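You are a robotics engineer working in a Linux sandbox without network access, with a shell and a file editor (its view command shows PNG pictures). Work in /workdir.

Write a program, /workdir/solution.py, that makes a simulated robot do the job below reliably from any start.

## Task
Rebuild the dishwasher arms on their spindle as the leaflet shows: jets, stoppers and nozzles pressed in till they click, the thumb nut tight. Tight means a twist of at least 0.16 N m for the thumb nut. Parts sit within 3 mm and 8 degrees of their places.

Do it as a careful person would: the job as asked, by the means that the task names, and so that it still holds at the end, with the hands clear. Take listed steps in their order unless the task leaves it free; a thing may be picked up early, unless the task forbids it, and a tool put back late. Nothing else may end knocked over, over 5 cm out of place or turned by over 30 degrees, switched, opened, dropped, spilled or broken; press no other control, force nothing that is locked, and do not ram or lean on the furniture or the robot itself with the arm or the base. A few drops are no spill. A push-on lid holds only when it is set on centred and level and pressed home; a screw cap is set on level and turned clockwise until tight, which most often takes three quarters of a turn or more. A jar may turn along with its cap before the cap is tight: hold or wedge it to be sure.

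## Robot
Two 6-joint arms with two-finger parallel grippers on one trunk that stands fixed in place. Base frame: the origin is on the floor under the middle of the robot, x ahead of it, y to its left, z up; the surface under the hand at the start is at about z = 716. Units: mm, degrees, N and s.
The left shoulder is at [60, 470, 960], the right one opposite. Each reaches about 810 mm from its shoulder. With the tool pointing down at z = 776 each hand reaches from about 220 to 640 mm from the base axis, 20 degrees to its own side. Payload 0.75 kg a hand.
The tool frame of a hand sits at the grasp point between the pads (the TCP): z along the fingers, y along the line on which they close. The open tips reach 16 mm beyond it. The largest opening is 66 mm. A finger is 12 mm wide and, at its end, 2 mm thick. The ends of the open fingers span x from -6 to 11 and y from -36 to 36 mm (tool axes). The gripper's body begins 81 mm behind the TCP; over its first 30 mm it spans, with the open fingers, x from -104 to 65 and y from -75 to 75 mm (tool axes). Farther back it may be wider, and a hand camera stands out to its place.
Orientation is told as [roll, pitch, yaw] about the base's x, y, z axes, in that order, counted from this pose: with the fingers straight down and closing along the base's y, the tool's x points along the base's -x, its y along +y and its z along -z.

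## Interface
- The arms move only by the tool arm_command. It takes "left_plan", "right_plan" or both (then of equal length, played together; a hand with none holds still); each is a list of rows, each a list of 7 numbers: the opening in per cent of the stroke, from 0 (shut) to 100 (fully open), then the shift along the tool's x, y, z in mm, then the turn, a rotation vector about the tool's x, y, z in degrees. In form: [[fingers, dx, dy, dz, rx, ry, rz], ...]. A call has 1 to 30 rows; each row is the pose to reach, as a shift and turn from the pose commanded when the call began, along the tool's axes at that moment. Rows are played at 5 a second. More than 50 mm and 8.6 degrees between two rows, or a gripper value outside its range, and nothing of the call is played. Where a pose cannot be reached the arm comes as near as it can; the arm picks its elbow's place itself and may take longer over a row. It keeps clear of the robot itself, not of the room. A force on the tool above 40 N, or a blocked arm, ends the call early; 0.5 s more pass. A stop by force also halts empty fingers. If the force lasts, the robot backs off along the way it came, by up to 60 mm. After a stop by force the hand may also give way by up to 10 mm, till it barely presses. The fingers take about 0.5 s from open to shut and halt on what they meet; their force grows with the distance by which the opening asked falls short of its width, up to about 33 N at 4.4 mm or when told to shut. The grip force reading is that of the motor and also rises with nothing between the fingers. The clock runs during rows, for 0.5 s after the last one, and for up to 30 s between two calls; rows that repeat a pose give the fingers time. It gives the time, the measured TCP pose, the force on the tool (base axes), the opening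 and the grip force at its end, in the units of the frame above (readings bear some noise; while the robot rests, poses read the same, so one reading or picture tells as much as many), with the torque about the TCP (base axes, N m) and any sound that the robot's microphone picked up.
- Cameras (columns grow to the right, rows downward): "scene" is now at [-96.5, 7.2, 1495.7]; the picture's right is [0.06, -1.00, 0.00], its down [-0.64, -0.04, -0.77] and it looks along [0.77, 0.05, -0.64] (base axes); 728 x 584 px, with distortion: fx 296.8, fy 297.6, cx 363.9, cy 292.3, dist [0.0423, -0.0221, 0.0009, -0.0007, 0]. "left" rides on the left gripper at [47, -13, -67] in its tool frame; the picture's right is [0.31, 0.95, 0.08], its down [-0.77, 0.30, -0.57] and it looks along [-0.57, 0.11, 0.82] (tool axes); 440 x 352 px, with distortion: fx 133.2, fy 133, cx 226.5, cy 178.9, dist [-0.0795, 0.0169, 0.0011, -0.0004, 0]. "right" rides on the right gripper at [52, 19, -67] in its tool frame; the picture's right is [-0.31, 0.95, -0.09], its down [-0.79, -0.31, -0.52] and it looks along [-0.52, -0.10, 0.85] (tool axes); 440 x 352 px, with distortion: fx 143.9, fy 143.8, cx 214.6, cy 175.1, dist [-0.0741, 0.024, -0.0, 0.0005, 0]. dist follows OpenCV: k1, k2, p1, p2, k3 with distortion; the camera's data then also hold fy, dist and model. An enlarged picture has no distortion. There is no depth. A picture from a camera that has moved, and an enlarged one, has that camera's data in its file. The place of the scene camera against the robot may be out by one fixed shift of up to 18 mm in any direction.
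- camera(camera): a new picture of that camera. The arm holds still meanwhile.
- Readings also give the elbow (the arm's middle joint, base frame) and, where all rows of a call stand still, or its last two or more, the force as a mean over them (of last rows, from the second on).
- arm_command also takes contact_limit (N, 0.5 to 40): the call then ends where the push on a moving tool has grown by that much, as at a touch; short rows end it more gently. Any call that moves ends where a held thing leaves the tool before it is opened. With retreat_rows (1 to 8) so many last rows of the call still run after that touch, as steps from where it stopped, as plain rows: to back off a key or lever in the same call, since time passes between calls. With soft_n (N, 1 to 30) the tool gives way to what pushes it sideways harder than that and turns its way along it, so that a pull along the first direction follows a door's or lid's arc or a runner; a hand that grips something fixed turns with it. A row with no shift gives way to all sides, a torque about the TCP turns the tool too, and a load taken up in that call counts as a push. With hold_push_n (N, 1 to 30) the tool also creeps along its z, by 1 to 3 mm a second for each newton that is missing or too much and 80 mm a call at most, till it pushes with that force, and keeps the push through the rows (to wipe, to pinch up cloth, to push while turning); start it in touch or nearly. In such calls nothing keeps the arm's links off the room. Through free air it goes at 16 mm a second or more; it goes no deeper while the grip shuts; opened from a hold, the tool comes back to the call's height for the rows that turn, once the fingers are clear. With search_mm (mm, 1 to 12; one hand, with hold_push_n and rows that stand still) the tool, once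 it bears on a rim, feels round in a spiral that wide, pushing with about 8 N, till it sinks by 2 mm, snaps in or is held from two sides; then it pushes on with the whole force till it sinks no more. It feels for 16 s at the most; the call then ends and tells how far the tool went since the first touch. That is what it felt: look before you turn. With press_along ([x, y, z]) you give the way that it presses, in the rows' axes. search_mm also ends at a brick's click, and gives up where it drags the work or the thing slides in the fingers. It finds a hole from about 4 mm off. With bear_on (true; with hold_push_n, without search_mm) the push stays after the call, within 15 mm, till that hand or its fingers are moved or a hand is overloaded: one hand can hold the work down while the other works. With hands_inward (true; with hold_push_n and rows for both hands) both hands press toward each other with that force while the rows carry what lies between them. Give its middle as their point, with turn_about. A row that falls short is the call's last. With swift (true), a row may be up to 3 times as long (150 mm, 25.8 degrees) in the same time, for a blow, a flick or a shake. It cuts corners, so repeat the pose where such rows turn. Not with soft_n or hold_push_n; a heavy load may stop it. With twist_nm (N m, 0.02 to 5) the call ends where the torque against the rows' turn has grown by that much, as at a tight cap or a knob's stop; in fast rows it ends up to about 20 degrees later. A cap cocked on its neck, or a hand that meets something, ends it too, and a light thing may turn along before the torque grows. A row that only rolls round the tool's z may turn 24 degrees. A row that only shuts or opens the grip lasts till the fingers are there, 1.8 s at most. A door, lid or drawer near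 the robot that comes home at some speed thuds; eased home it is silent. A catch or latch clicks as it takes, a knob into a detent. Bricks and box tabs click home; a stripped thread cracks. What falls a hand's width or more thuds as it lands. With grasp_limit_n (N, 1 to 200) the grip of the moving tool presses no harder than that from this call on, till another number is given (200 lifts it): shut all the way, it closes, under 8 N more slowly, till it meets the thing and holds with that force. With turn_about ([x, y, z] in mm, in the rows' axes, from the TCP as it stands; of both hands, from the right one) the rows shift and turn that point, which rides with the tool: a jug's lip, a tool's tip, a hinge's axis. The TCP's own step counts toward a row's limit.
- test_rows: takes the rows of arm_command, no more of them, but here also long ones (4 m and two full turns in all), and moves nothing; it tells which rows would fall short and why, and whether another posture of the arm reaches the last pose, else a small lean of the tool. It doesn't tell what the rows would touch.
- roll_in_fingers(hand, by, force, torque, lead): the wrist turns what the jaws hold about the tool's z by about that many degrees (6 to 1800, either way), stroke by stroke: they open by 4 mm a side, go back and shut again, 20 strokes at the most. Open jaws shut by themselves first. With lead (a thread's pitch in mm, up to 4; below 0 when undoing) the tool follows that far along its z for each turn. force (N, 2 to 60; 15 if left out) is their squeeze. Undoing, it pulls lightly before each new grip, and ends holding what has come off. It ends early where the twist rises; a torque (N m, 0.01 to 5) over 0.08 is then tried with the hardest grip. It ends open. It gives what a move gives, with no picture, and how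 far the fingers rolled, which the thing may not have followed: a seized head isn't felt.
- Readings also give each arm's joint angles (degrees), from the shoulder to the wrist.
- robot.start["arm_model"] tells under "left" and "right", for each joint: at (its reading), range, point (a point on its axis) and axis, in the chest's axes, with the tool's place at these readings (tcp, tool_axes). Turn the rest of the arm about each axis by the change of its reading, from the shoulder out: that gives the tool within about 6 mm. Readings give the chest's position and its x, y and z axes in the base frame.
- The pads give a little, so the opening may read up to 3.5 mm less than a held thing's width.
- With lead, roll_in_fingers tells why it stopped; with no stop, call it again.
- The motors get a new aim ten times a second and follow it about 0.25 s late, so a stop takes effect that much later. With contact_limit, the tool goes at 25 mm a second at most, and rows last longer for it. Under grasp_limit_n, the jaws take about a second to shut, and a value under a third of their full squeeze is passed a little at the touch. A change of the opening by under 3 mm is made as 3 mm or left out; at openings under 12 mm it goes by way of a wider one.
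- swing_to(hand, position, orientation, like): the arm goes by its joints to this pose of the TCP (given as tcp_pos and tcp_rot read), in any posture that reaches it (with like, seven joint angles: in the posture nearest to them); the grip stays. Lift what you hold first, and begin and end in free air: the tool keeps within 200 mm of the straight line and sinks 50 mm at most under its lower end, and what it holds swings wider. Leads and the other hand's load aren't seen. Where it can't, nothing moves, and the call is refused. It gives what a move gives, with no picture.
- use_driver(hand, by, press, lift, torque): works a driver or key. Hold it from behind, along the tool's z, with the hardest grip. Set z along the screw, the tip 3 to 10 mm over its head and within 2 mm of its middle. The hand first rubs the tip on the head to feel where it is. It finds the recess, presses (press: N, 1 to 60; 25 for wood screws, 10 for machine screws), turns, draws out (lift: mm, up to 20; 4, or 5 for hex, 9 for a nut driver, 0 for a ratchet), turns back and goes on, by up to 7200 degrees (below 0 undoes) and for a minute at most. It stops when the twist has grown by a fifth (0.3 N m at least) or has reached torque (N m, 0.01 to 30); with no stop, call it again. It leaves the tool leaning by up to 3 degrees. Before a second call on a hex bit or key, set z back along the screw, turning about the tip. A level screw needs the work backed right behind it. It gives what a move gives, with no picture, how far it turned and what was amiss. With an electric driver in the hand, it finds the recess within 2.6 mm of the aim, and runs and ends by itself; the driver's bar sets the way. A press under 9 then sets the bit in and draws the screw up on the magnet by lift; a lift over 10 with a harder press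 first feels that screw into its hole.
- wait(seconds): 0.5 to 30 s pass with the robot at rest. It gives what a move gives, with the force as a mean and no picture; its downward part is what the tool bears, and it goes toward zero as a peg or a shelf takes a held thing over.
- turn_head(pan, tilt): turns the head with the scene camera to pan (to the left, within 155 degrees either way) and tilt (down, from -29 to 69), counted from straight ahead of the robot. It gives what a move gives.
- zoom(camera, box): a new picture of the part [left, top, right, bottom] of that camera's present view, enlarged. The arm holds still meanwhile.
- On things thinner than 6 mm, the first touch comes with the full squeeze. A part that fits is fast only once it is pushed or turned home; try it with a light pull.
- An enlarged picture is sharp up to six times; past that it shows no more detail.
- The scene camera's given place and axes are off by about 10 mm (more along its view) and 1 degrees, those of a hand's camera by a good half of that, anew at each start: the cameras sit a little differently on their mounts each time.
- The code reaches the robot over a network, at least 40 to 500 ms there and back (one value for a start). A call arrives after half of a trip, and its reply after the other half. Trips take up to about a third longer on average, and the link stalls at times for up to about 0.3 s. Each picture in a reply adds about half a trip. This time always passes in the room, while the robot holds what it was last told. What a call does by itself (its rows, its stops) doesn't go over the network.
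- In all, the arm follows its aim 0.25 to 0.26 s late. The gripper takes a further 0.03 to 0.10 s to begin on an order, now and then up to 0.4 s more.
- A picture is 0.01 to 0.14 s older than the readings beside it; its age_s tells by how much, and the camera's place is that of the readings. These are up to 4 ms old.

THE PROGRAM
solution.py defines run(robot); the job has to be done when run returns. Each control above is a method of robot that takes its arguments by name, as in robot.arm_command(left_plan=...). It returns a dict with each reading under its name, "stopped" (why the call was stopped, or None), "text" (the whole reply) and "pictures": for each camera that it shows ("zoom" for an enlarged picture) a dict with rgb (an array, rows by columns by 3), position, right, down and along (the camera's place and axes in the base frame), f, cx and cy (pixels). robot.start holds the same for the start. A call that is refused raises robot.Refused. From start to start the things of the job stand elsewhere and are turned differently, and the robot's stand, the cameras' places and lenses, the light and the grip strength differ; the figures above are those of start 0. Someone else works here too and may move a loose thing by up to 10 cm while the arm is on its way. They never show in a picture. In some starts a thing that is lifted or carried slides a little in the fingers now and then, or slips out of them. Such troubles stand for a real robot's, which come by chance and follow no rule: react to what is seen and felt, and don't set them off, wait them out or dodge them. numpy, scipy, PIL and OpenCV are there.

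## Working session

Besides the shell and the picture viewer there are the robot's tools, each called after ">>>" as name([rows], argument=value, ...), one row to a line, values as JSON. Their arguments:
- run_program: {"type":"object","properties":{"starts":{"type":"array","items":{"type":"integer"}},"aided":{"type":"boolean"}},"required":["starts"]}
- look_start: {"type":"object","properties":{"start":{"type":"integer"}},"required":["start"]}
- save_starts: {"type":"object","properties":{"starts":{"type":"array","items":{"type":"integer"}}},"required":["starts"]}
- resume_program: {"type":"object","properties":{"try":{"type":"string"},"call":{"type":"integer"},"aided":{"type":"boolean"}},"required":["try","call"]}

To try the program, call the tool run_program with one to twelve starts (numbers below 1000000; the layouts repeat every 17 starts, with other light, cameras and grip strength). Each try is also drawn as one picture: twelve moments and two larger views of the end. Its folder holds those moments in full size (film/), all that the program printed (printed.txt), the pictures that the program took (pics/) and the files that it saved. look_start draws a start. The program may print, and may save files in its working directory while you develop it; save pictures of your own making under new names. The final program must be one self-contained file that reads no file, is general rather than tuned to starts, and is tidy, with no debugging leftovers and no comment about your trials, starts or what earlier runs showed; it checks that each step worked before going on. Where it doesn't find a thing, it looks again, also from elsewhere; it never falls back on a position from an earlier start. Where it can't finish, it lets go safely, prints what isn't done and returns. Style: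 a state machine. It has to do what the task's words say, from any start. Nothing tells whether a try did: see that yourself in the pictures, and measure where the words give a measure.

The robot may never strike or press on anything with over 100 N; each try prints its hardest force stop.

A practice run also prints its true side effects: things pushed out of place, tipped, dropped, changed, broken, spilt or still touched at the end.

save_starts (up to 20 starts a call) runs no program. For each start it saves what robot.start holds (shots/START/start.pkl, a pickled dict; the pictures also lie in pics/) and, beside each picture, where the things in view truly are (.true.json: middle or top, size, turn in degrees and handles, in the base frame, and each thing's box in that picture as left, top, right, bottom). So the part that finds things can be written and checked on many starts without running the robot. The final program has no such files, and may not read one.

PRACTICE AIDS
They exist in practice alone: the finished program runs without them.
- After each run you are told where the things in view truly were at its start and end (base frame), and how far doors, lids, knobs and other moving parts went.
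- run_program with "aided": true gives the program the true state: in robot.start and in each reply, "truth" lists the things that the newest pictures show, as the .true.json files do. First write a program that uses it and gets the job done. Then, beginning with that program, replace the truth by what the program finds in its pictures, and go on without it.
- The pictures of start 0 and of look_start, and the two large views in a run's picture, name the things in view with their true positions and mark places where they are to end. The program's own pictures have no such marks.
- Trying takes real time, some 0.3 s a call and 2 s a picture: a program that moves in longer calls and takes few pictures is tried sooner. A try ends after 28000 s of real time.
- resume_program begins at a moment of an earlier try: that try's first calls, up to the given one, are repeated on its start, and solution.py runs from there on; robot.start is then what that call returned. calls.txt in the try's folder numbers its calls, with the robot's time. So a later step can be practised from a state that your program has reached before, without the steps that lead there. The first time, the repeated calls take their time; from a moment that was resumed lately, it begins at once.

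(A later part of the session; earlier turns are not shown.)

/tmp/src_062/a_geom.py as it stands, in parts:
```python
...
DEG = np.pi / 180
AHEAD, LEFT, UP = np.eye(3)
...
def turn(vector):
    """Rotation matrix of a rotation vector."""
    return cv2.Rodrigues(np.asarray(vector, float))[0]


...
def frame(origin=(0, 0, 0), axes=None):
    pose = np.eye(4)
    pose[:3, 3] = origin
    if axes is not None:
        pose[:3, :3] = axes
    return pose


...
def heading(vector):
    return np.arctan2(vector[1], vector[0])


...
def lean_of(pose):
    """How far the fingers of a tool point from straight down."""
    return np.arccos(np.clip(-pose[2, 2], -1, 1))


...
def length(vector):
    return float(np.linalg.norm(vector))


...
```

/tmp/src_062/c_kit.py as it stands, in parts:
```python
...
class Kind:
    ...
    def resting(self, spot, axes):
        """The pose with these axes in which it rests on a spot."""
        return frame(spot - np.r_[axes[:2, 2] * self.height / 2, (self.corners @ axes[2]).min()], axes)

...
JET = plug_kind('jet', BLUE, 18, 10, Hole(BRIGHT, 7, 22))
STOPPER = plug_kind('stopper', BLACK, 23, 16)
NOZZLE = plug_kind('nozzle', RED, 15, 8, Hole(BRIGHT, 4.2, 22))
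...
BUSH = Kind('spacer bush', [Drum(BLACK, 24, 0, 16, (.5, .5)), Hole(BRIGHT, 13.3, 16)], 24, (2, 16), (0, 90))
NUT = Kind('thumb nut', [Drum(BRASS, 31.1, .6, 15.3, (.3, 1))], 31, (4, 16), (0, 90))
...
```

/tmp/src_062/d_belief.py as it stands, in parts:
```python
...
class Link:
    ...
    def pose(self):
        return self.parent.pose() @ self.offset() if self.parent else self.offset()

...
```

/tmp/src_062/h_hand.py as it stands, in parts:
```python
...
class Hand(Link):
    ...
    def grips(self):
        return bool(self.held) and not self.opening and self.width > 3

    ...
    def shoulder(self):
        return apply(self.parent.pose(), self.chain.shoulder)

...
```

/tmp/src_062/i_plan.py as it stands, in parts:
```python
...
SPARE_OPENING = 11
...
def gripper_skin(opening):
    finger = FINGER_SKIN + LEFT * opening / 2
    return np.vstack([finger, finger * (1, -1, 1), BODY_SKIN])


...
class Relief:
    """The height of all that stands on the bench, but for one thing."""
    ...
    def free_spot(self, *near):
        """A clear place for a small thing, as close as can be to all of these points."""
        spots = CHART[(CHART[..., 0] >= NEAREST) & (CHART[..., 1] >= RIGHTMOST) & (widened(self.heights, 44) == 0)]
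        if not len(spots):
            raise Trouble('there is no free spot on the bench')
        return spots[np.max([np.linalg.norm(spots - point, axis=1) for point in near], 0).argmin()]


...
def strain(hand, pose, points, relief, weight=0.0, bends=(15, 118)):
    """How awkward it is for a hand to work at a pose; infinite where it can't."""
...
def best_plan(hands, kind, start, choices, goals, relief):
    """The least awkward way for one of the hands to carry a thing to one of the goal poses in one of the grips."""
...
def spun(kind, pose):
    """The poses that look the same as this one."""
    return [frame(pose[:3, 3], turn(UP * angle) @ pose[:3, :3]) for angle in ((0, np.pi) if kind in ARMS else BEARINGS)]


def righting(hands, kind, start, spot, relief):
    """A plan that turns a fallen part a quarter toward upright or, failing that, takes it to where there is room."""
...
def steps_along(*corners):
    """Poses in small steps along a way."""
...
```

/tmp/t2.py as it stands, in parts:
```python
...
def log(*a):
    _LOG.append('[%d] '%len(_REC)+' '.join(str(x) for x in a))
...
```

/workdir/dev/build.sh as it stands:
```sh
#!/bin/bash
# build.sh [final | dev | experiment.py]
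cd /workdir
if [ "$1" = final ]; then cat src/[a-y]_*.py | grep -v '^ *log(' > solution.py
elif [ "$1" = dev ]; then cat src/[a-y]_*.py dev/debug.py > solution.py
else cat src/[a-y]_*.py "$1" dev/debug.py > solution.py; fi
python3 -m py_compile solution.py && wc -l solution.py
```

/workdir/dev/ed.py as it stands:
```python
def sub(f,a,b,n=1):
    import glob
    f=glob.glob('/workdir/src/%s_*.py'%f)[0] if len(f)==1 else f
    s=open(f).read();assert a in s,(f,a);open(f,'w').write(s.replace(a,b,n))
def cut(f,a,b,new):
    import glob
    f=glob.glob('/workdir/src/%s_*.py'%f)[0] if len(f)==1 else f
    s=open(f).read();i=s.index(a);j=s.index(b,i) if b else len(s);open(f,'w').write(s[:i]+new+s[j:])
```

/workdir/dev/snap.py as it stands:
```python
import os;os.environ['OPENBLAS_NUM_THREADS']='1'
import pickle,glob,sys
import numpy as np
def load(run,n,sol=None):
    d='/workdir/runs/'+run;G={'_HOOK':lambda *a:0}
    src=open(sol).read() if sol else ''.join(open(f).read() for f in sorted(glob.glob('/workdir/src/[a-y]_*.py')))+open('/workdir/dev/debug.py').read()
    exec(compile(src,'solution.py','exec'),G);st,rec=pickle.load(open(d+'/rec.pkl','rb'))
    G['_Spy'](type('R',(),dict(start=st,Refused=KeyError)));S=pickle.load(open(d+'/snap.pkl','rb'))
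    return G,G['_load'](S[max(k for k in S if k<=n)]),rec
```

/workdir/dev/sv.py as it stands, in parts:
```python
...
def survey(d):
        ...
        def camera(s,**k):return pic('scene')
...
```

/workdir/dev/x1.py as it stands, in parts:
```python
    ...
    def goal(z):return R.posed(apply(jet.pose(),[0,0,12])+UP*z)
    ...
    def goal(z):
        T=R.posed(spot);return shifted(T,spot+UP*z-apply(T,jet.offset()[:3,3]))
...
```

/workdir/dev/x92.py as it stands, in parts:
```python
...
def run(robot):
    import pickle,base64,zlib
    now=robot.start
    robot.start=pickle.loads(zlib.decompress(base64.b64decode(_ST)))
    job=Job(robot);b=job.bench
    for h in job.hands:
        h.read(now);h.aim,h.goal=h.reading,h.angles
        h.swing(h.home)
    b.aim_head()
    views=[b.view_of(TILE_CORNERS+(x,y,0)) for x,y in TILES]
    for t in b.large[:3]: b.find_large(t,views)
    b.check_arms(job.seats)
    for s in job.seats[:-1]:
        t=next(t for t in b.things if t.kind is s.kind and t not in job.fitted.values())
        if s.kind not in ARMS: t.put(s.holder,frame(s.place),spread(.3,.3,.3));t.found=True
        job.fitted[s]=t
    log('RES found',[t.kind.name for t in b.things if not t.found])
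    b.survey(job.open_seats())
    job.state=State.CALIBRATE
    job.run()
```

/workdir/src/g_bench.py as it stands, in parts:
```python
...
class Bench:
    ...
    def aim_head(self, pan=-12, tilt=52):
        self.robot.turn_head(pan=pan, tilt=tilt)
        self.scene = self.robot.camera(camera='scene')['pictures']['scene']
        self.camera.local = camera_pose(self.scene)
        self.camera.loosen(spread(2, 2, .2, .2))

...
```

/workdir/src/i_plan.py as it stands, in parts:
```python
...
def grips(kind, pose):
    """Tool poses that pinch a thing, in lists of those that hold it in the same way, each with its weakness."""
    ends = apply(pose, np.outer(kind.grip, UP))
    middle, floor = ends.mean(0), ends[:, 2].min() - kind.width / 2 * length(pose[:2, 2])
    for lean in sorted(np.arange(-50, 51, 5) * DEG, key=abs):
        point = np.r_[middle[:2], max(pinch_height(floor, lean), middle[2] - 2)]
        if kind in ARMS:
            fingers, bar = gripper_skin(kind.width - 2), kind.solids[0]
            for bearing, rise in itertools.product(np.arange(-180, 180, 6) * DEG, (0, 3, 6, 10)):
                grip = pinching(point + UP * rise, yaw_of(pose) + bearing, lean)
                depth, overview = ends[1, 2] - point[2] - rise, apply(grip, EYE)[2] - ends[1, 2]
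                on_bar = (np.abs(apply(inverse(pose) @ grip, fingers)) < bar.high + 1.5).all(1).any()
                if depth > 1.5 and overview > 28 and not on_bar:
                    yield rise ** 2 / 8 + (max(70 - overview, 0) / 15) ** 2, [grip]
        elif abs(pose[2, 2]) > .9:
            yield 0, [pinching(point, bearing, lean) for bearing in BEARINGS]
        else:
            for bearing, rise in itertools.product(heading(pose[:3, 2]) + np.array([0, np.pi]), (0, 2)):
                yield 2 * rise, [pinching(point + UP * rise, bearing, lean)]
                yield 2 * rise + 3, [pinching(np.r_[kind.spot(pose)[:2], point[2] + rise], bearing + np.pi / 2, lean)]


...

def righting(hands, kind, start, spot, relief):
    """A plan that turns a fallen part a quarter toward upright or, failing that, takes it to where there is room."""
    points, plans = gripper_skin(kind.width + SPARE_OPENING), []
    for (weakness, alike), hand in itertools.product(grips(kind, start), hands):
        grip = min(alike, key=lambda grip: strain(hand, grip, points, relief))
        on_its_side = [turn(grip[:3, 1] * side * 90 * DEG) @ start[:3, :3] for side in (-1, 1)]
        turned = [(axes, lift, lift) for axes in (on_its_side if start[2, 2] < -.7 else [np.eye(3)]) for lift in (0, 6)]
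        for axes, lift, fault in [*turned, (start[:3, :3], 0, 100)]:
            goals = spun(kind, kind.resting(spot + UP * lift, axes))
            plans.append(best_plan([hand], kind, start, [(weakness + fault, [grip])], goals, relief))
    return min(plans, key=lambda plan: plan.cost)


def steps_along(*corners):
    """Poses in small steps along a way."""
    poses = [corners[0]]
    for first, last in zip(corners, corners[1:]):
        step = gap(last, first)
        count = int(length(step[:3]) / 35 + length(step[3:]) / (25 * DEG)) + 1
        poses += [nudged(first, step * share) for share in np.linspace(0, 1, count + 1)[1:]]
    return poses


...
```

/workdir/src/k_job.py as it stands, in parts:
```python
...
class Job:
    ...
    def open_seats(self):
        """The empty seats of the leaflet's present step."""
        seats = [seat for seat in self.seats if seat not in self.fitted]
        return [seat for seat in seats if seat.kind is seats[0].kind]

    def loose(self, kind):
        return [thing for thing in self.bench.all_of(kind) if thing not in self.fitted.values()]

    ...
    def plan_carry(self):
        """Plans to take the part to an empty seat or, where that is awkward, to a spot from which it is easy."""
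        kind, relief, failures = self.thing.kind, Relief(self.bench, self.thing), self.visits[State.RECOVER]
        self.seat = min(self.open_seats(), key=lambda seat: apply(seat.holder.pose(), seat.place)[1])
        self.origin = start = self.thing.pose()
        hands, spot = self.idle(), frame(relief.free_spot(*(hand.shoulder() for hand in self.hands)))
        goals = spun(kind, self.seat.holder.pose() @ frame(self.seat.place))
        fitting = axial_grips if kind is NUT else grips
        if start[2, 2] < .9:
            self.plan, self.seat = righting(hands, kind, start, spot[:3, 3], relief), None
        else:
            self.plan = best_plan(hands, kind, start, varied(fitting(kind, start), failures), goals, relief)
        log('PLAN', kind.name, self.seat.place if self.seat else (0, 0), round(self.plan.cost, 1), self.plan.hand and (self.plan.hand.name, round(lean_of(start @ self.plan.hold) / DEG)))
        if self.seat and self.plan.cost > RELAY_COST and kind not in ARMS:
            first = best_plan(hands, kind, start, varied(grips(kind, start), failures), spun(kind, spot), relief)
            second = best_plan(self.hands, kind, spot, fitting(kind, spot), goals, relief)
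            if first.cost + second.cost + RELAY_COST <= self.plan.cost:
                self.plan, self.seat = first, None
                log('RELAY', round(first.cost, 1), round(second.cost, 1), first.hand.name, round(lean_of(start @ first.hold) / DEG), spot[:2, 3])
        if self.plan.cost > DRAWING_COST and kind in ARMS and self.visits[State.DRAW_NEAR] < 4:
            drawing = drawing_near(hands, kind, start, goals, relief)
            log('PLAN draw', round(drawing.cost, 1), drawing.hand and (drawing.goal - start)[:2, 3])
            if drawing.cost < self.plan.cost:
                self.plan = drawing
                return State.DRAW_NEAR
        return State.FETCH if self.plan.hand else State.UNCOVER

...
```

```bash
cd /workdir && grep "STATE\|RES\|TROUBLE\|PLAN\|RELAY\|Error" runs/066_start2052/log.txt | grep -v "STATE recover\|STATE free_h\|STATE choose" | sed 's/ real.*//; s/(the readings are.*//' | cut -c1-150 | head -70
```

```text
[11] RES found ['spindle', 'wash arm', 'rinse arm', 'thumb nut', 'thumb nut']
[18] RES seam [524. 166.] 0.48
[19] RES seam [430. -19.] 0.46
[19] RES fallen stopper [ 489.15 -369.32    0.15] [-0.   -0.01  1.  ]
[19] RES fallen stopper [507.48   6.61  27.48] [-0.91 -0.15  0.38]
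[19] RES fallen nozzle [ 525.49 -273.89    7.3 ] [ 0.97 -0.23  0.01]
[19] RES fallen nozzle [ 534.06 -104.23    7.27] [ 1.   -0.06  0.  ]
[19] RES fallen nozzle [ 504.61 -338.68   24.81] [-0.01  0.04  1.  ]
[19] RES fallen nozzle [546.51 -29.74  -0.02] [-0.04 -0.03  1.  ]
[19] STATE calibrate 2223.9
[22] RES lock 2 0.79
[25] RES lock 2 0.53
[28] RES lock 2 0.5
[31] RES lock 3 0.39
[36] RES lock 2 1.0
[39] RES lock 6 0.5
[42] RES lock 2 0.91
[45] RES lock 3 0.81
[48] STATE inspect 2341.5
[52] RES inspected None
[52] STATE inspect 2346.2
[58] RES inspected None
[58] STATE inspect 2361.9
[64] RES inspected None
[64] STATE inspect 2375.2
[65] TROUBLE a place is out of reach
[69] STATE search 2386.1
[75] RES fallen jet [509.75 -34.27  22.11] [ 0.01 -0.04 -1.  ]
[75] RES fallen jet [504.12 -77.73   0.15] [-0.04 -0.01  1.  ]
[75] RES fallen stopper [ 490.27 -188.77   11.34] [0.86 0.5  0.01]
[75] RES fallen stopper [ 501.62 -375.26    7.28] [-0.8   0.49  0.36]
[75] RES fallen nozzle [ 524.5  -274.33   -0.03] [-0.02  0.02  1.  ]
[75] RES fallen nozzle [ 548.53 -104.94   -0.05] [-0.01  0.    1.  ]
[75] RES fallen nozzle [ 520.46 -336.79    7.29] [ 0.11 -0.99 -0.01]
[75] RES fallen nozzle [559.89 -30.82  -0.03] [-0.05 -0.05  1.  ]
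[75] STATE inspect 2386.1
[81] RES inspected None
[81] STATE inspect 2430.7
[88] RES inspected ('jet', array([523.84, -81.08,   9.03]), array([-0.73,  0.69, -0.  ]))
[88] STATE inspect 2448.2
[94] RES inspected None
[94] STATE inspect 2461.0
[99] RES inspected None
[99] STATE inspect 2471.0
[103] RES inspected None
[103] STATE inspect 2477.5
[104] TROUBLE a place is out of reach
[108] STATE search 2486.9
[114] RES fallen jet [511.41 -79.36   0.02] [-0.05 -0.01  1.  ]
[114] RES fallen jet [516.76 -36.63   0.  ] [-0.05 -0.02  1.  ]
[114] RES fallen jet [ 505.94 -122.09    0.08] [-0.04 -0.01  1.  ]
[114] RES fallen stopper [ 487.92 -375.26    7.32] [-0.8   0.48  0.36]
[114] RES fallen stopper [534.39   0.25   7.19] [-0.87  0.29  0.39]
[114] RES fallen nozzle [ 506.61 -270.42    7.27] [ 0.94 -0.33  0.01]
[114] RES fallen nozzle [ 556.7  -107.34   -0.06] [-0.01 -0.    1.  ]
[114] RES fallen nozzle [ 496.15 -344.9    -0.03] [-0.02  0.01  1.  ]
[114] RES fallen nozzle [575.82 -35.04  -0.02] [-0.04 -0.03  1.  ]
[114] STATE inspect 2486.9
[118] RES inspected None
[118] STATE inspect 2526.4
[126] RES inspected None
[126] STATE inspect 2546.0
[134] TROUBLE the right arm stopped in row 7 (right hand): the force on the tool passed its limit at 40 N 
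[138] TROUBLE the right arm stopped (right hand): the force on the tool passed its limit at 40 N 
[142] TROUBLE the right arm stopped (right hand): the force on the tool passed its limit at 40 N 
[147] RES inspected None
[147] STATE inspect 2594.5
[152] RES inspected None
[152] STATE inspect 2605.6
[158] RES inspected None
```

```bash
cd /workdir/dev && PYTHONPATH=.:$PYTHONPATH python3 - <<'E'
from sv import *
from ed import *
import pickle,base64,zlib
G,b,V,L=survey('../runs/062_start2052')
print(b.spindle.pose()[:3,3], len(b.things), len(b.belief.mean))
keep=dict(mean=b.belief.mean[:18],cov=b.belief.cov[:18,:18],local=b.spindle.local,cap=b.cap,foreign=b.foreign)
print(b.base.span,b.camera.span,b.spindle.span)
sub('x92.py','''    b.aim_head()
''','''    K=pickle.loads(zlib.decompress(base64.b64decode(%r)))
    b.belief.mean[:18]=K['mean'];b.belief.cov[:18,:18]=K['cov'];b.spindle.local=K['local'];b.spindle.found=True;b.cap=K['cap'];b.foreign=K['foreign']
    t=next(t for t in b.things if t.kind is NUT);b.things.remove(t);b.small.remove(t)
    b.aim_head()
'''%base64.b64encode(zlib.compress(pickle.dumps(keep))))
sub('x92.py','b.large[:3]','b.large[1:3]')
sub('x92.py',"    b.survey(job.open_seats())\n","    if sum(not t.found for t in b.things)>1: return\n    b.survey(job.open_seats())\n")
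E
cd .. && dev/build.sh dev/x92.py
cat > dev/sts <<'E'
#!/bin/bash
grep "STATE\|RES\|TROUBLE\|PLAN\|RELAY\|Error" /workdir/runs/$1/log.txt | grep -v "STATE recover\|STATE free_h\|STATE choose\|RES lock" | sed 's/ real.*//; s/(the readings are.*//;s/  */ /g;s/STATE //;s/RES //' | cut -c1-120 | tr '\n' '|' | cut -c1-${L:-3000}
E
chmod +x dev/sts
```

```text
[ 4.71185759e+02 -1.78394628e+02 -7.35672261e-12] 20 138
slice(0, 6, None) slice(6, 12, None) slice(12, 18, None)
2482 solution.py
```

>>> resume_program(try="062_start2052", call=1706)

```text
start 2052: the program ran to its end; ended at 2231 s after 11 calls; force stops 0; side effects: none; picture: runs/067_start2052/film.png
truly, at the start (base frame, mm): thrust washer middle [593.0, 94.0, 724.0], turned -107.0 degrees; wash arm middle [536.0, -151.0, 734.0], turned -106.0 degrees; spacer bush middle [594.0, -451.0, 729.0], turned -134.0 degrees; rinse arm middle [594.0, -215.0, 731.0], turned -89.0 degrees; wash jet middle [355.0, 96.0, 738.0], turned 51.0 degrees; wash jet middle [373.0, 56.0, 738.0], turned -40.0 degrees; wash jet middle [396.0, 115.0, 738.0], turned 17.0 degrees; wash jet middle [436.0, 134.0, 738.0], turned 59.0 degrees; wash jet middle [466.0, -459.0, 738.0], turned 25.0 degrees; wash jet middle [416.0, -421.0, 738.0], turned 79.0 degrees; clean-out stopper middle [505.0, -409.0, 738.0], turned -8.0 degrees; clean-out stopper middle [511.0, -453.0, 738.0], turned -44.0 degrees; rinse nozzle middle [422.0, -465.0, 738.0], turned -53.0 degrees; rinse nozzle middle [455.0, 94.0, 738.0], turned 171.0 degrees; rinse nozzle middle [461.0, -415.0, 738.0], turned -53.0 degrees; rinse nozzle middle [414.0, 75.0, 738.0], turned 68.0 degrees
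truly, at the end (base frame, mm): wash arm middle [467.0, -154.0, 775.0], turned -94.0 degrees; spacer bush middle [467.0, -153.0, 796.0], turned -95.0 degrees; rinse arm middle [467.0, -153.0, 814.0], turned -94.0 degrees; wash jet middle [471.0, -99.0, 783.0], turned 39.0 degrees; wash jet middle [463.0, -208.0, 783.0], turned -42.0 degrees; wash jet middle [474.0, -59.0, 783.0], turned -13.0 degrees; wash jet middle [477.0, -19.0, 783.0], turned 13.0 degrees; wash jet middle [460.0, -248.0, 783.0], turned 111.0 degrees; wash jet middle [457.0, -288.0, 783.0], turned 169.0 degrees; clean-out stopper middle [454.0, -327.0, 783.0], turned 101.0 degrees; clean-out stopper middle [480.0, 20.0, 783.0], turned 95.0 degrees; rinse nozzle middle [462.0, -228.0, 821.0], turned -10.0 degrees; rinse nozzle middle [477.0, -14.0, 821.0], turned -178.0 degrees; rinse nozzle middle [457.0, -293.0, 821.0], turned -34.0 degrees; rinse nozzle middle [472.0, -79.0, 821.0], turned 60.0 degrees; thumb nut middle [445.0, -1.0, 730.0], turned -15.0 degrees
```

```bash
cd /workdir && dev/sts $(ls runs | tail -1)
```

```text
[11] found ['wash arm', 'thumb nut']|
```

```bash
cd /workdir && sed -i 's/^    b.check_arms(job.seats)$/    b.check_arms(job.seats);b.wash_arm.put(b.spindle,flat(0,0,41,yaw_of(b.rinse_arm.offset())),spread(.5,1,.5,2));b.wash_arm.found=True/' dev/x92.py && dev/build.sh dev/x92.py
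```

```text
2482 solution.py
```

>>> resume_program(try="062_start2052", call=1706)

```text
start 2052: the program ran to its end; ended at 3375 s after 793 calls; force stops 0; side effects: none; picture: runs/068_start2052/film.png
truly, at the start (base frame, mm): thrust washer middle [593.0, 94.0, 724.0], turned -107.0 degrees; wash arm middle [536.0, -151.0, 734.0], turned -106.0 degrees; spacer bush middle [594.0, -451.0, 729.0], turned -134.0 degrees; rinse arm middle [594.0, -215.0, 731.0], turned -89.0 degrees; wash jet middle [355.0, 96.0, 738.0], turned 51.0 degrees; wash jet middle [373.0, 56.0, 738.0], turned -40.0 degrees; wash jet middle [396.0, 115.0, 738.0], turned 17.0 degrees; wash jet middle [436.0, 134.0, 738.0], turned 59.0 degrees; wash jet middle [466.0, -459.0, 738.0], turned 25.0 degrees; wash jet middle [416.0, -421.0, 738.0], turned 79.0 degrees; clean-out stopper middle [505.0, -409.0, 738.0], turned -8.0 degrees; clean-out stopper middle [511.0, -453.0, 738.0], turned -44.0 degrees; rinse nozzle middle [422.0, -465.0, 738.0], turned -53.0 degrees; rinse nozzle middle [455.0, 94.0, 738.0], turned 171.0 degrees; rinse nozzle middle [461.0, -415.0, 738.0], turned -53.0 degrees; rinse nozzle middle [414.0, 75.0, 738.0], turned 68.0 degrees
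truly, at the end (base frame, mm): wash arm middle [466.0, -153.0, 775.0], turned -94.0 degrees; spacer bush middle [466.0, -153.0, 796.0], turned -89.0 degrees; rinse arm middle [466.0, -153.0, 814.0], turned -94.0 degrees; wash jet middle [470.0, -99.0, 783.0], turned 39.0 degrees; wash jet middle [462.0, -208.0, 783.0], turned -42.0 degrees; wash jet middle [473.0, -59.0, 783.0], turned -13.0 degrees; wash jet middle [476.0, -19.0, 783.0], turned 13.0 degrees; wash jet middle [459.0, -248.0, 783.0], turned 112.0 degrees; wash jet middle [456.0, -288.0, 783.0], turned 169.0 degrees; clean-out stopper middle [454.0, -327.0, 783.0], turned 101.0 degrees; clean-out stopper middle [479.0, 20.0, 783.0], turned 96.0 degrees; rinse nozzle middle [461.0, -228.0, 821.0], turned -10.0 degrees; rinse nozzle middle [476.0, -14.0, 821.0], turned -178.0 degrees; rinse nozzle middle [456.0, -293.0, 821.0], turned -34.0 degrees; rinse nozzle middle [472.0, -79.0, 821.0], turned 60.0 degrees; thumb nut middle [288.0, -3.0, 730.0], turned 49.0 degrees
Not done: 1 x thumb nut not fitted. Last trouble: there is no way to grip the thumb nut.
```

```bash
cd /workdir && dev/sts $(ls runs | tail -1)
```

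```text
[11] found ['thumb nut']|[18] calibrate 2223.9|[47] align 2307.5|[47] skew wash arm -0.8|[69] bore 0.8 0.36 1.0|[69] PLAN thumb nut (0, 0) inf None|[69] uncover 2338.2|[69] uncover {'wash arm': (array([150., 35.]), 18), 'rinse arm': (array([150., 34.]), 24)}|[97] PLAN thumb nut (0, 0) 107.5 ('right', 10)|[97] fetch 2378.8|[117] pass_on 2416.4|[140] align 2449.4|[140] skew wash arm -25.6|[170] bore -0.88 0.42 1.0|[170] PLAN thumb nut (0, 0) 100.0 ('right', 0)|[170] fetch 2488.6|[188] pass_on 2523.2|[211] bore -0.88 0.44 1.0|[211] PLAN thumb nut (0, 0) 100.0 ('right', 0)|[211] fetch 2548.7|[229] pass_on 2575.6|[252] bore -0.88 0.43 1.0|[252] PLAN thumb nut (0, 0) 100.0 ('right', 0)|[252] fetch 2601.4|[270] pass_on 2628.8|[293] bore -0.88 0.44 1.0|[293] PLAN thumb nut (0, 0) 100.0 ('right', 0)|[293] fetch 2654.0|[311] pass_on 2681.3|[333] bore -0.88 0.44 1.0|[333] PLAN thumb nut (0, 0) 100.0 ('right', 0)|[333] fetch 2706.0|[351] pass_on 2733.5|[374] bore -0.88 0.44 1.0|[374] PLAN thumb nut (0, 0) 100.0 ('right', 0)|[374] fetch 2759.1|[392] pass_on 2785.9|[414] bore -0.88 0.44 1.0|[414] PLAN thumb nut (0, 0) 100.0 ('right', 0)|[414] fetch 2810.1|[432] pass_on 2837.5|[455] bore -0.88 0.43 1.0|[455] PLAN thumb nut (0, 0) 100.0 ('right', 0)|[455] fetch 2863.3|[461] lost thumb nut 0.53|[473] pass_on 2889.7|[496] bore -0.88 0.45 1.0|[496] PLAN thumb nut (0, 0) 100.0 ('right', 0)|[496] fetch 2915.2|[514] pass_on 2941.6|[536] align 2967.5|[536] skew wash arm -0.7|[558] bore -0.88 0.44 1.0|[558] PLAN thumb nut (0, 0) 100.0 ('right', 0)|[558] fetch 2998.0|[576] TROUBLE the right arm stopped in row 5 (right hand): the held thing left the tool; the commanded pose is now the m|[582] search 3037.1|[589] fallen thumb nut [292.28 -27.79 -0.52] [ 0.01 -0.01 1. ]|[589] inspect 3037.1|[593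] inspected ('thumb nut', array([291.66, -27.84, 0.39]), array([0.03, 0. , 1. ]))|[597] bore 0.86 0.42 1.0|[597] PLAN thumb nut (0, 0) inf None|[597] uncover 3057.8|[597] uncover {'wash arm': (array([137., 189.]), 172), 'rinse arm': (array([137., 189.]), 180)}|[597] TROUBLE there is no way to grip the thumb nut|[599] search 3063.2|[608] bore -0.85 0.42 1.0|[608] PLAN thumb nut (0, 0) inf None|[608] uncover 3063.2|[608] uncover {'wash arm': (array([137., 189.]), 172), 'rinse arm': (array([137., 189.]), 179)}|[608] TROUBLE there is no way to grip the thumb nut|[610] search 3075.1|[617] calibrate 3075.1|[647] bore -0.85 0.43 1.0|[647] PLAN thumb nut (0, 0) inf None|[647] uncover 3146.7|[647] uncover {'wash arm': (array([136., 189.]), 172), 'rinse arm': (array([137., 189.]), 179)}|[647] TROUBLE there is no way to grip the thumb nut|[649] search 3152.3|[658] bore -0.84 0.42 1.0|[658] PLAN thumb nut (0, 0) inf None|[658] uncover 3152.3|[658] uncover {'wash arm': (array([136., 189.]), 172), 'rinse arm': (array([137., 189.]), 179)}|[658] TROUBLE there is no way to grip the thumb nut|[660] search 3164.2|[669] bore -0.84 0.44 1.0|[669] PLAN thumb nut (0, 0) inf None|[669] uncover 3164.2|[669] 
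```

```bash
cd /workdir/dev && PYTHONPATH=.:$PYTHONPATH python3 - <<'E'
from ed import *
sub('i','''    middle, floor = ends.mean(0), ends[:, 2].min() - kind.width / 2 * length(pose[:2, 2])
''','''    middle, floor = ends.mean(0), max(ends[:, 2].min() - kind.width / 2 * length(pose[:2, 2]), 0)
''')
from snap import *
for n in (69,170,597):
    G,job,rec=load('068_start2052',n+25 if n==597 else n)
    nut=job.loose(G['NUT'])[0]
    start=nut.pose()
    if start[2,2]>0: start=start@G['frame'](G['UP']*15.3,G['turn'](G['LEFT']*np.pi))
    relief=G['Relief'](job.bench,nut);spot=relief.free_spot(*(h.shoulder() for h in job.hands))
    for k in range(2):
        p=G['righting'](job.hands,nut.kind,start,spot,relief)
        print(n,start[:3,3],spot,round(p.cost,1),p.hand and (p.hand.name,G['lean_of'](start@p.hold)/G['DEG'],G['lean_of'](p.goal@p.hold)/G['DEG'],p.goal[:3,2],p.goal[:3,3]))
        if not p.hand:break
        start=p.goal
E
```

```text
69 [447.57 -26.58  15.3 ] [290. -20.   0.] 25.6 ('right', np.float64(45.0), np.float64(45.00000000000001), array([-0.77,  0.64,  0.  ]), array([297.65, -20.  ,  15.55]))
69 [297.65 -20.    15.55] [290. -20.   0.] 100.2 ('left', np.float64(0.0), np.float64(0.0), array([-0.5 ,  0.87,  0.  ]), array([295.86, -24.92,  15.55]))
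170 [290.89 -22.34  15.3 ] [290. -24.   0.] 18.5 ('right', np.float64(45.0), np.float64(45.0), array([-0.87,  0.5 , -0.  ]), array([283.37, -20.17,  15.5 ]))
170 [283.37 -20.17  15.5 ] [290. -24.   0.] 100.4 ('left', np.float64(0.0), np.float64(0.0), array([-0.5 ,  0.87, -0.  ]), array([296.63, -27.83,  15.5 ]))
597 [292.35 -27.93  15.93] [290. -22.   0.] 18.2 ('right', np.float64(45.0), np.float64(44.999999999999986), array([-0.75,  0.66, -0.06]), array([283.49, -18.01,  16.48]))
597 [283.49 -18.01  16.48] [290. -22.   0.] 100.2 ('left', np.float64(0.0), np.float64(0.0), array([-0.48,  0.88, -0.06]), array([295.72, -27.06,  16.48]))
```

```bash
cd /workdir/dev && PYTHONPATH=.:$PYTHONPATH timeout 570 python3 - <<'E'
from snap import *
import time
G,job,rec=load('068_start2052',170)
globals().update({k:G[k] for k in 'NUT JET STOPPER NOZZLE BUSH UP LEFT DEG turn righting Relief lean_of heading'.split()})
nut=job.loose(NUT)[0]
relief=Relief(job.bench,nut)
for spot in np.array([290,-24,0.]),np.array([350,-110,0.]):
  for kind,tilt in (NUT,90),(JET,90),(STOPPER,68),(NOZZLE,90):
    t=time.time();o=[]
    for yaw in range(0,360,30):
        p=righting(job.hands,kind,kind.resting(spot,turn(UP*yaw*DEG)@turn(LEFT*tilt*DEG)),spot,relief)
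        o.append('%d:%.0f%s'%(yaw,p.cost,p.hand.name[0] if p.hand else ''))
    print(spot,kind.name,' '.join(o),round((time.time()-t)/12,1))
    t=time.time();p=righting(job.hands,kind,kind.resting(spot,turn(LEFT*np.pi)),spot,relief);print('   from upside down',round(p.cost),p.hand and round(heading(p.goal[:3,2])/DEG),round(time.time()-t,1))
E
```

```text
(no output)
```

```bash
cd /workdir/dev && cat > rg.py <<'E'
from snap import *
import time
G,job,rec=load('068_start2052',170)
globals().update({k:G[k] for k in 'NUT JET STOPPER NOZZLE BUSH UP LEFT DEG turn righting Relief lean_of heading'.split()})
nut=job.loose(NUT)[0]
relief=Relief(job.bench,nut)
spot=np.array([290,-24,0.])
E
PYTHONPATH=.:$PYTHONPATH timeout 300 python3 -u - <<'E'
from rg import *
for kind,tilt in (NUT,90),(JET,90):
    for yaw in range(0,360,45):
        t=time.time()
        p=righting(job.hands,kind,kind.resting(spot,turn(UP*yaw*DEG)@turn(LEFT*tilt*DEG)),spot,relief)
        print(kind.name,'%d:%.0f%s'%(yaw,p.cost,p.hand.name[0] if p.hand else ''),round(time.time()-t,1))
E
```

```text
thumb nut 0:101l 12.3
thumb nut 45:28l 11.0
thumb nut 90:100r 12.8
thumb nut 135:100l 10.8
thumb nut 180:101l 13.2
thumb nut 225:100r 10.5
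thumb nut 270:25r 12.5
thumb nut 315:19r 11.1
jet 0:101l 12.0
jet 45:22l 10.6
jet 90:30l 13.0
jet 135:100l 10.8
jet 180:101l 13.0
jet 225:100r 11.3
jet 270:22r 12.7
jet 315:19r 10.8
```

```bash
cd /workdir/dev && PYTHONPATH=.:$PYTHONPATH python3 - <<'E'
from ed import *
cut('i','def righting(','def steps_along(','''def laid_ready(hands, kind, axes, spot, relief):
    """The poses on a spot that are tilted like these axes; of a part on its side, those most easily stood up."""
    def effort(pose):
        slanted = [(0, alike) for weakness, alike in grips(kind, pose) if not weakness and lean_of(alike[0]) > 27 * DEG]
        return best_plan(hands, kind, pose, slanted, spun(kind, frame(spot)), relief).cost

    poses = spun(kind, kind.resting(spot, axes))
    return poses if abs(axes[2, 2]) > .7 else sorted(poses[::2], key=effort)[:2]


def righting(hands, kind, start, spot, relief):
    """A plan that turns a fallen part a quarter toward upright or, failing that, lays it where that can be done."""
    points, plans = gripper_skin(kind.width + SPARE_OPENING), []
    for (weakness, alike), hand in itertools.product(grips(kind, start), hands):
        grip = min(alike, key=lambda grip: strain(hand, grip, points, relief))
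        on_its_side = [turn(grip[:3, 1] * side * 90 * DEG) @ start[:3, :3] for side in (-1, 1)]
        for axes, lift in itertools.product(on_its_side if start[2, 2] < -.7 else [np.eye(3)], (0, 6)):
            goals = spun(kind, kind.resting(spot + UP * lift, axes))
            plans.append(best_plan([hand], kind, start, [(weakness + lift, [grip])], goals, relief))
    if not any(plan.hand for plan in plans):
        goals = laid_ready(hands, kind, start[:3, :3], spot, relief)
        return best_plan(hands, kind, start, grips(kind, start), goals, relief)
    return min(plans, key=lambda plan: plan.cost)


''')
E
PYTHONPATH=.:$PYTHONPATH timeout 550 python3 -u - <<'E'
from rg import *
for kind,tilt,yaw,hands in (NUT,180,0,job.hands),(JET,90,180,job.hands),(STOPPER,68,0,job.hands),(NOZZLE,90,135,job.hands[:1]),(BUSH,90,0,job.hands):
    start=kind.resting(spot,turn(UP*yaw*DEG)@turn(LEFT*tilt*DEG))
    for k in range(4):
        t=time.time();p=righting(hands,kind,start,spot,relief)
        print(kind.name,k,'%.0f%s'%(p.cost,p.hand.name[0] if p.hand else ''),p.hand and (p.goal[:3,2].round(1),round(lean_of(start@p.hold)/DEG)),round(time.time()-t,1))
        if not p.hand or p.goal[2,2]>.9:break
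        start=p.goal
E
```

```text
thumb nut 0 19r (array([-0.9,  0.5,  0. ]), 45) 3.9
thumb nut 1 4r (array([ 0.6, -0.8,  0. ]), 5) 6.6
thumb nut 2 19r (array([0., 0., 1.]), 45) 5.4
jet 0 2r (array([ 0.5, -0.9,  0. ]), 5) 7.7
jet 1 19r (array([0., 0., 1.]), 40) 5.6
stopper 0 16r (array([0., 0., 1.]), 20) 5.9
nozzle 0 5r (array([ 0.7, -0.7,  0. ]), 5) 3.8
nozzle 1 19r (array([0., 0., 1.]), 45) 3.2
spacer bush 0 1l (array([ 0.5, -0.9,  0. ]), 0) 7.6
spacer bush 1 20r (array([0., 0., 1.]), 45) 4.9
```

```bash
cd /workdir && dev/build.sh dev/x92.py
```

```text
2494 solution.py
```

>>> resume_program(try="062_start2052", call=1706)

```text
start 2052: the program ran to its end; ended at 3326 s after 728 calls; force stops 0; side effects: none; picture: runs/069_start2052/film.png
truly, at the start (base frame, mm): thrust washer middle [593.0, 94.0, 724.0], turned -107.0 degrees; wash arm middle [536.0, -151.0, 734.0], turned -106.0 degrees; spacer bush middle [594.0, -451.0, 729.0], turned -134.0 degrees; rinse arm middle [594.0, -215.0, 731.0], turned -89.0 degrees; wash jet middle [355.0, 96.0, 738.0], turned 51.0 degrees; wash jet middle [373.0, 56.0, 738.0], turned -40.0 degrees; wash jet middle [396.0, 115.0, 738.0], turned 17.0 degrees; wash jet middle [436.0, 134.0, 738.0], turned 59.0 degrees; wash jet middle [466.0, -459.0, 738.0], turned 25.0 degrees; wash jet middle [416.0, -421.0, 738.0], turned 79.0 degrees; clean-out stopper middle [505.0, -409.0, 738.0], turned -8.0 degrees; clean-out stopper middle [511.0, -453.0, 738.0], turned -44.0 degrees; rinse nozzle middle [422.0, -465.0, 738.0], turned -53.0 degrees; rinse nozzle middle [455.0, 94.0, 738.0], turned 171.0 degrees; rinse nozzle middle [461.0, -415.0, 738.0], turned -53.0 degrees; rinse nozzle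 middle [414.0, 75.0, 738.0], turned 68.0 degrees
truly, at the end (base frame, mm): wash arm middle [466.0, -153.0, 775.0], turned -94.0 degrees; spacer bush middle [466.0, -152.0, 796.0], turned -95.0 degrees; rinse arm middle [466.0, -152.0, 814.0], turned -94.0 degrees; wash jet middle [470.0, -98.0, 783.0], turned 40.0 degrees; wash jet middle [463.0, -207.0, 783.0], turned -41.0 degrees; wash jet middle [473.0, -58.0, 783.0], turned -13.0 degrees; wash jet middle [476.0, -18.0, 783.0], turned 14.0 degrees; wash jet middle [460.0, -247.0, 783.0], turned 112.0 degrees; wash jet middle [457.0, -287.0, 783.0], turned 170.0 degrees; clean-out stopper middle [454.0, -326.0, 783.0], turned 101.0 degrees; clean-out stopper middle [478.0, 21.0, 783.0], turned 96.0 degrees; rinse nozzle middle [461.0, -227.0, 821.0], turned -10.0 degrees; rinse nozzle middle [476.0, -13.0, 821.0], turned -178.0 degrees; rinse nozzle middle [456.0, -292.0, 821.0], turned -34.0 degrees; rinse nozzle middle [472.0, -78.0, 821.0], turned 60.0 degrees; thumb nut middle [466.0, -153.0, 834.0], turned -54.0 degrees
The spray arms are rebuilt.
```

```bash
cd /workdir && dev/sts $(ls runs | tail -1)
```

```text
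[11] found ['thumb nut']|[18] calibrate 2223.9|[47] align 2310.6|[47] skew wash arm -0.8|[68] align 2341.8|[68] skew wash arm -0.8|[90] bore 0.8 0.37 1.0|[90] PLAN thumb nut (0, 0) 25.6 ('right', 45)|[90] fetch 2373.9|[108] pass_on 2402.2|[129] align 2430.7|[129] skew rinse arm -12.0|[152] align 2463.6|[152] skew wash arm -2.5|[174] bore 0.35 0.92 1.0|[174] PLAN thumb nut (0, 0) 3.9 ('right', 5)|[174] fetch 2494.9|[193] pass_on 2528.6|[216] align 2562.2|[216] skew wash arm -0.7|[238] bore -0.22 0.36 1.0|[238] PLAN thumb nut (0, 0) 19.7 ('right', 45)|[238] fetch 2592.4|[256] lost thumb nut 0.49|[257] pass_on 2624.2|[279] align 2657.6|[279] skew wash arm -0.7|[301] bore 0.88 0.99 1.0|[301] PLAN thumb nut (0, 0, 103) 0.0 ('right', 0)|[301] fetch 2687.7|[318] screw 2712.4|[348] twirl 0.04 0.07 [0.05 0.1 0.08 0.06 0.07] 138 |[350] nut pulled 122.3 [ -1.6 -1.1 -10. ]|[350] TROUBLE the thumb nut does not take the thread|[352] back_off 2759.5|[354] pass_on 2760.8|[377] bore 0.88 0.99 1.0|[377] PLAN thumb nut (0, 0, 103) 0.6 ('right', 0)|[377] fetch 2792.3|[394] screw 2815.4|[427] twirl 0.03 0.07 [0.1 0.08 0.07 0.13 0.07] 138 |[429] nut pulled 112.2 [ -6.1 -4.2 -21.1]|[433] tighten 2868.5|[465] twirl 0.02 0.07 [0.07 0.03 0.02 0.09 0.1 ] 140 |[469] nut at [ 0.3 -0.47 111.49]|[469] tighten 2924.1|[501] twirl 0.04 0.07 [0.06 0.03 0.08 0.06 0.03] 140 |[505] nut at [ 0.47 -0.5 110.27]|[505] tighten 2980.2|[537] twirl 0.02 0.07 [0.06 0.05 0.07 0.08 0.08] 140 |[541] nut at [ 0.44 -0.5 109.16]|[541] tighten 3035.8|[573] twirl 0.04 0.07 [0.05 0.05 0.06 0.05 0.08] 140 |[577] nut at [ 0.45 -0.41 108.36]|[577] tighten 3092.2|[609] twirl 0.04 0.07 [0.08 0.07 0.08 0.05 0.08] 140 |[613] nut at [ 0.59 -0.38 107.41]|[613] tighten 3148.7|[645] twirl 0.04 0.07 [0.08 0.1 0.05 0.06 0.1 ] 140 |[649] nut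 at [ 0.38 -0.52 106.61]|[649] tighten 3204.2|[679] twirl 0.39 0.07 [0.15 0.1 0.17 0.4 0.53] 83 |[683] nut at [ 0.16 0.05 106.54]|[686] align 3260.8|[686] skew rinse arm 0.7|[707] align 3291.9|[707] skew rinse arm -0.9|[715] lost rinse arm 0.51|[728] finish 3324.1|
```

```bash
cd /workdir && dev/build.sh dev
```

```text
2468 solution.py
```

>>> run_program(starts=[141421,13,2054], aided=true)

```text
start 141421: the program ran to its end; ended at 2615 s after 2133 calls; force stops 0; side effects: none; picture: runs/070_start141421/film.png
truly, at the start (base frame, mm): thrust washer middle [519.0, 42.0, 722.0], turned -114.0 degrees; wash arm middle [545.0, -168.0, 732.0], turned -106.0 degrees; spacer bush middle [510.0, -421.0, 727.0], turned -126.0 degrees; rinse arm middle [617.0, -176.0, 729.0], turned -100.0 degrees; wash jet middle [402.0, 160.0, 736.0], turned 60.0 degrees; wash jet middle [397.0, -405.0, 736.0], turned -38.0 degrees; wash jet middle [435.0, 129.0, 736.0], turned 96.0 degrees; wash jet middle [346.0, -369.0, 736.0], turned -159.0 degrees; wash jet middle [353.0, -412.0, 736.0], turned -128.0 degrees; wash jet middle [390.0, -362.0, 736.0], turned 84.0 degrees; clean-out stopper middle [434.0, -354.0, 736.0], turned 27.0 degrees; clean-out stopper middle [442.0, -398.0, 736.0], turned -160.0 degrees; rinse nozzle middle [404.0, 97.0, 736.0], turned -114.0 degrees; rinse nozzle middle [467.0, 98.0, 736.0], turned -33.0 degrees; rinse nozzle middle [437.0, 66.0, 736.0], turned -24.0 degrees; rinse nozzle middle [372.0, 128.0, 736.0], turned -158.0 degrees
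truly, at the end (base frame, mm): thrust washer middle [466.0, -160.0, 757.0], turned 145.0 degrees; wash arm middle [466.0, -160.0, 773.0], turned 85.0 degrees; spacer bush middle [465.0, -160.0, 794.0], turned -100.0 degrees; rinse arm middle [465.0, -160.0, 812.0], turned -95.0 degrees; wash jet middle [477.0, -25.0, 781.0], turned 10.0 degrees; wash jet middle [470.0, -105.0, 781.0], turned -87.0 degrees; wash jet middle [474.0, -65.0, 781.0], turned 39.0 degrees; wash jet middle [454.0, -294.0, 781.0], turned -80.0 degrees; wash jet middle [458.0, -254.0, 781.0], turned -8.0 degrees; wash jet middle [461.0, -215.0, 781.0], turned -159.0 degrees; clean-out stopper middle [451.0, -333.0, 781.0], turned 132.0 degrees; clean-out stopper middle [481.0, 14.0, 781.0], turned -45.0 degrees; rinse nozzle middle [478.0, -20.0, 820.0], turned -57.0 degrees; rinse nozzle middle [458.0, -234.0, 819.0], turned -83.0 degrees; rinse nozzle middle [453.0, -299.0, 820.0], turned -84.0 degrees; rinse nozzle middle [472.0, -85.0, 820.0], turned 150.0 degrees
The spray arms are rebuilt.

start 13: the program ran to its end; ended at 2604 s after 1914 calls; force stops 0; side effects: none; picture: runs/070_start13/film.png
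truly, at the start (base frame, mm): thrust washer middle [635.0, 89.0, 730.0], turned -109.0 degrees; wash arm middle [555.0, -173.0, 740.0], turned -84.0 degrees; spacer bush middle [496.0, -478.0, 735.0], turned -111.0 degrees; rinse arm middle [626.0, -174.0, 737.0], turned -80.0 degrees; wash jet middle [463.0, 78.0, 744.0], turned -47.0 degrees; wash jet middle [367.0, -330.0, 745.0], turned -148.0 degrees; wash jet middle [407.0, 107.0, 744.0], turned 89.0 degrees; wash jet middle [420.0, 65.0, 744.0], turned 163.0 degrees; wash jet middle [311.0, -360.0, 744.0], turned 149.0 degrees; wash jet middle [324.0, -318.0, 744.0], turned 90.0 degrees; clean-out stopper middle [410.0, -343.0, 744.0], turned 57.0 degrees; clean-out stopper middle [398.0, -385.0, 744.0], turned -157.0 degrees; rinse nozzle middle [355.0, -373.0, 744.0], turned -84.0 degrees; rinse nozzle middle [450.0, 120.0, 744.0], turned 122.0 degrees; rinse nozzle middle [364.0, 94.0, 744.0], turned 169.0 degrees; rinse nozzle middle [377.0, 52.0, 744.0], turned -87.0 degrees
truly, at the end (base frame, mm): thrust washer middle [483.0, -162.0, 765.0], turned 65.0 degrees; wash arm middle [483.0, -162.0, 781.0], turned -94.0 degrees; spacer bush middle [483.0, -163.0, 802.0], turned -82.0 degrees; rinse arm middle [482.0, -162.0, 820.0], turned -94.0 degrees; wash jet middle [489.0, -68.0, 789.0], turned -87.0 degrees; wash jet middle [479.0, -217.0, 789.0], turned -7.0 degrees; wash jet middle [492.0, -28.0, 789.0], turned 43.0 degrees; wash jet middle [487.0, -108.0, 789.0], turned 121.0 degrees; wash jet middle [476.0, -257.0, 789.0], turned -97.0 degrees; wash jet middle [473.0, -297.0, 789.0], turned -149.0 degrees; clean-out stopper middle [471.0, -336.0, 789.0], turned -169.0 degrees; clean-out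 stopper middle [495.0, 11.0, 789.0], turned 4.0 degrees; rinse nozzle middle [472.0, -302.0, 828.0], turned -78.0 degrees; rinse nozzle middle [492.0, -23.0, 828.0], turned 104.0 degrees; rinse nozzle middle [487.0, -87.0, 828.0], turned 155.0 degrees; rinse nozzle middle [477.0, -237.0, 827.0], turned -117.0 degrees
The spray arms are rebuilt.

start 2054: the program ran to its end; ended at 1964 s after 1861 calls; force stops 0; side effects: none; picture: runs/070_start2054/film.png
truly, at the start (base frame, mm): thrust washer middle [536.0, 107.0, 726.0], turned -110.0 degrees; wash arm middle [522.0, -167.0, 736.0], turned -82.0 degrees; spacer bush middle [611.0, 28.0, 731.0], turned -58.0 degrees; rinse arm middle [626.0, -193.0, 733.0], turned -85.0 degrees; wash jet middle [352.0, 55.0, 740.0], turned -125.0 degrees; wash jet middle [384.0, 24.0, 740.0], turned -124.0 degrees; wash jet middle [415.0, 119.0, 740.0], turned 44.0 degrees; wash jet middle [406.0, -454.0, 740.0], turned 102.0 degrees; wash jet middle [411.0, -411.0, 740.0], turned 7.0 degrees; wash jet middle [446.0, 88.0, 740.0], turned 21.0 degrees; clean-out stopper middle [456.0, -416.0, 740.0], turned 27.0 degrees; clean-out stopper middle [451.0, -460.0, 740.0], turned -59.0 degrees; rinse nozzle middle [367.0, -405.0, 740.0], turned -150.0 degrees; rinse nozzle middle [361.0, -449.0, 740.0], turned 0.0 degrees; rinse nozzle middle [384.0, 87.0, 740.0], turned 31.0 degrees; rinse nozzle middle [415.0, 56.0, 740.0], turned 71.0 degrees
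truly, at the end (base frame, mm): thrust washer middle [454.0, -164.0, 761.0], turned 155.0 degrees; wash arm middle [454.0, -165.0, 777.0], turned 85.0 degrees; spacer bush middle [453.0, -165.0, 798.0], turned 168.0 degrees; rinse arm middle [453.0, -164.0, 816.0], turned -95.0 degrees; wash jet middle [459.0, -110.0, 785.0], turned -109.0 degrees; wash jet middle [449.0, -219.0, 785.0], turned -137.0 degrees; wash jet middle [466.0, -30.0, 785.0], turned 7.0 degrees; wash jet middle [445.0, -259.0, 785.0], turned -157.0 degrees; wash jet middle [441.0, -299.0, 785.0], turned 109.0 degrees; wash jet middle [462.0, -70.0, 785.0], turned -23.0 degrees; clean-out stopper middle [438.0, -338.0, 785.0], turned 137.0 degrees; clean-out stopper middle [469.0, 9.0, 785.0], turned 76.0 degrees; rinse nozzle middle [446.0, -239.0, 823.0], turned -130.0 degrees; rinse nozzle middle [441.0, -304.0, 823.0], turned 32.0 degrees; rinse nozzle middle [464.0, -25.0, 823.0], turned 21.0 degrees; rinse nozzle middle [459.0, -90.0, 823.0], turned 79.0 degrees
The spray arms are rebuilt.
```

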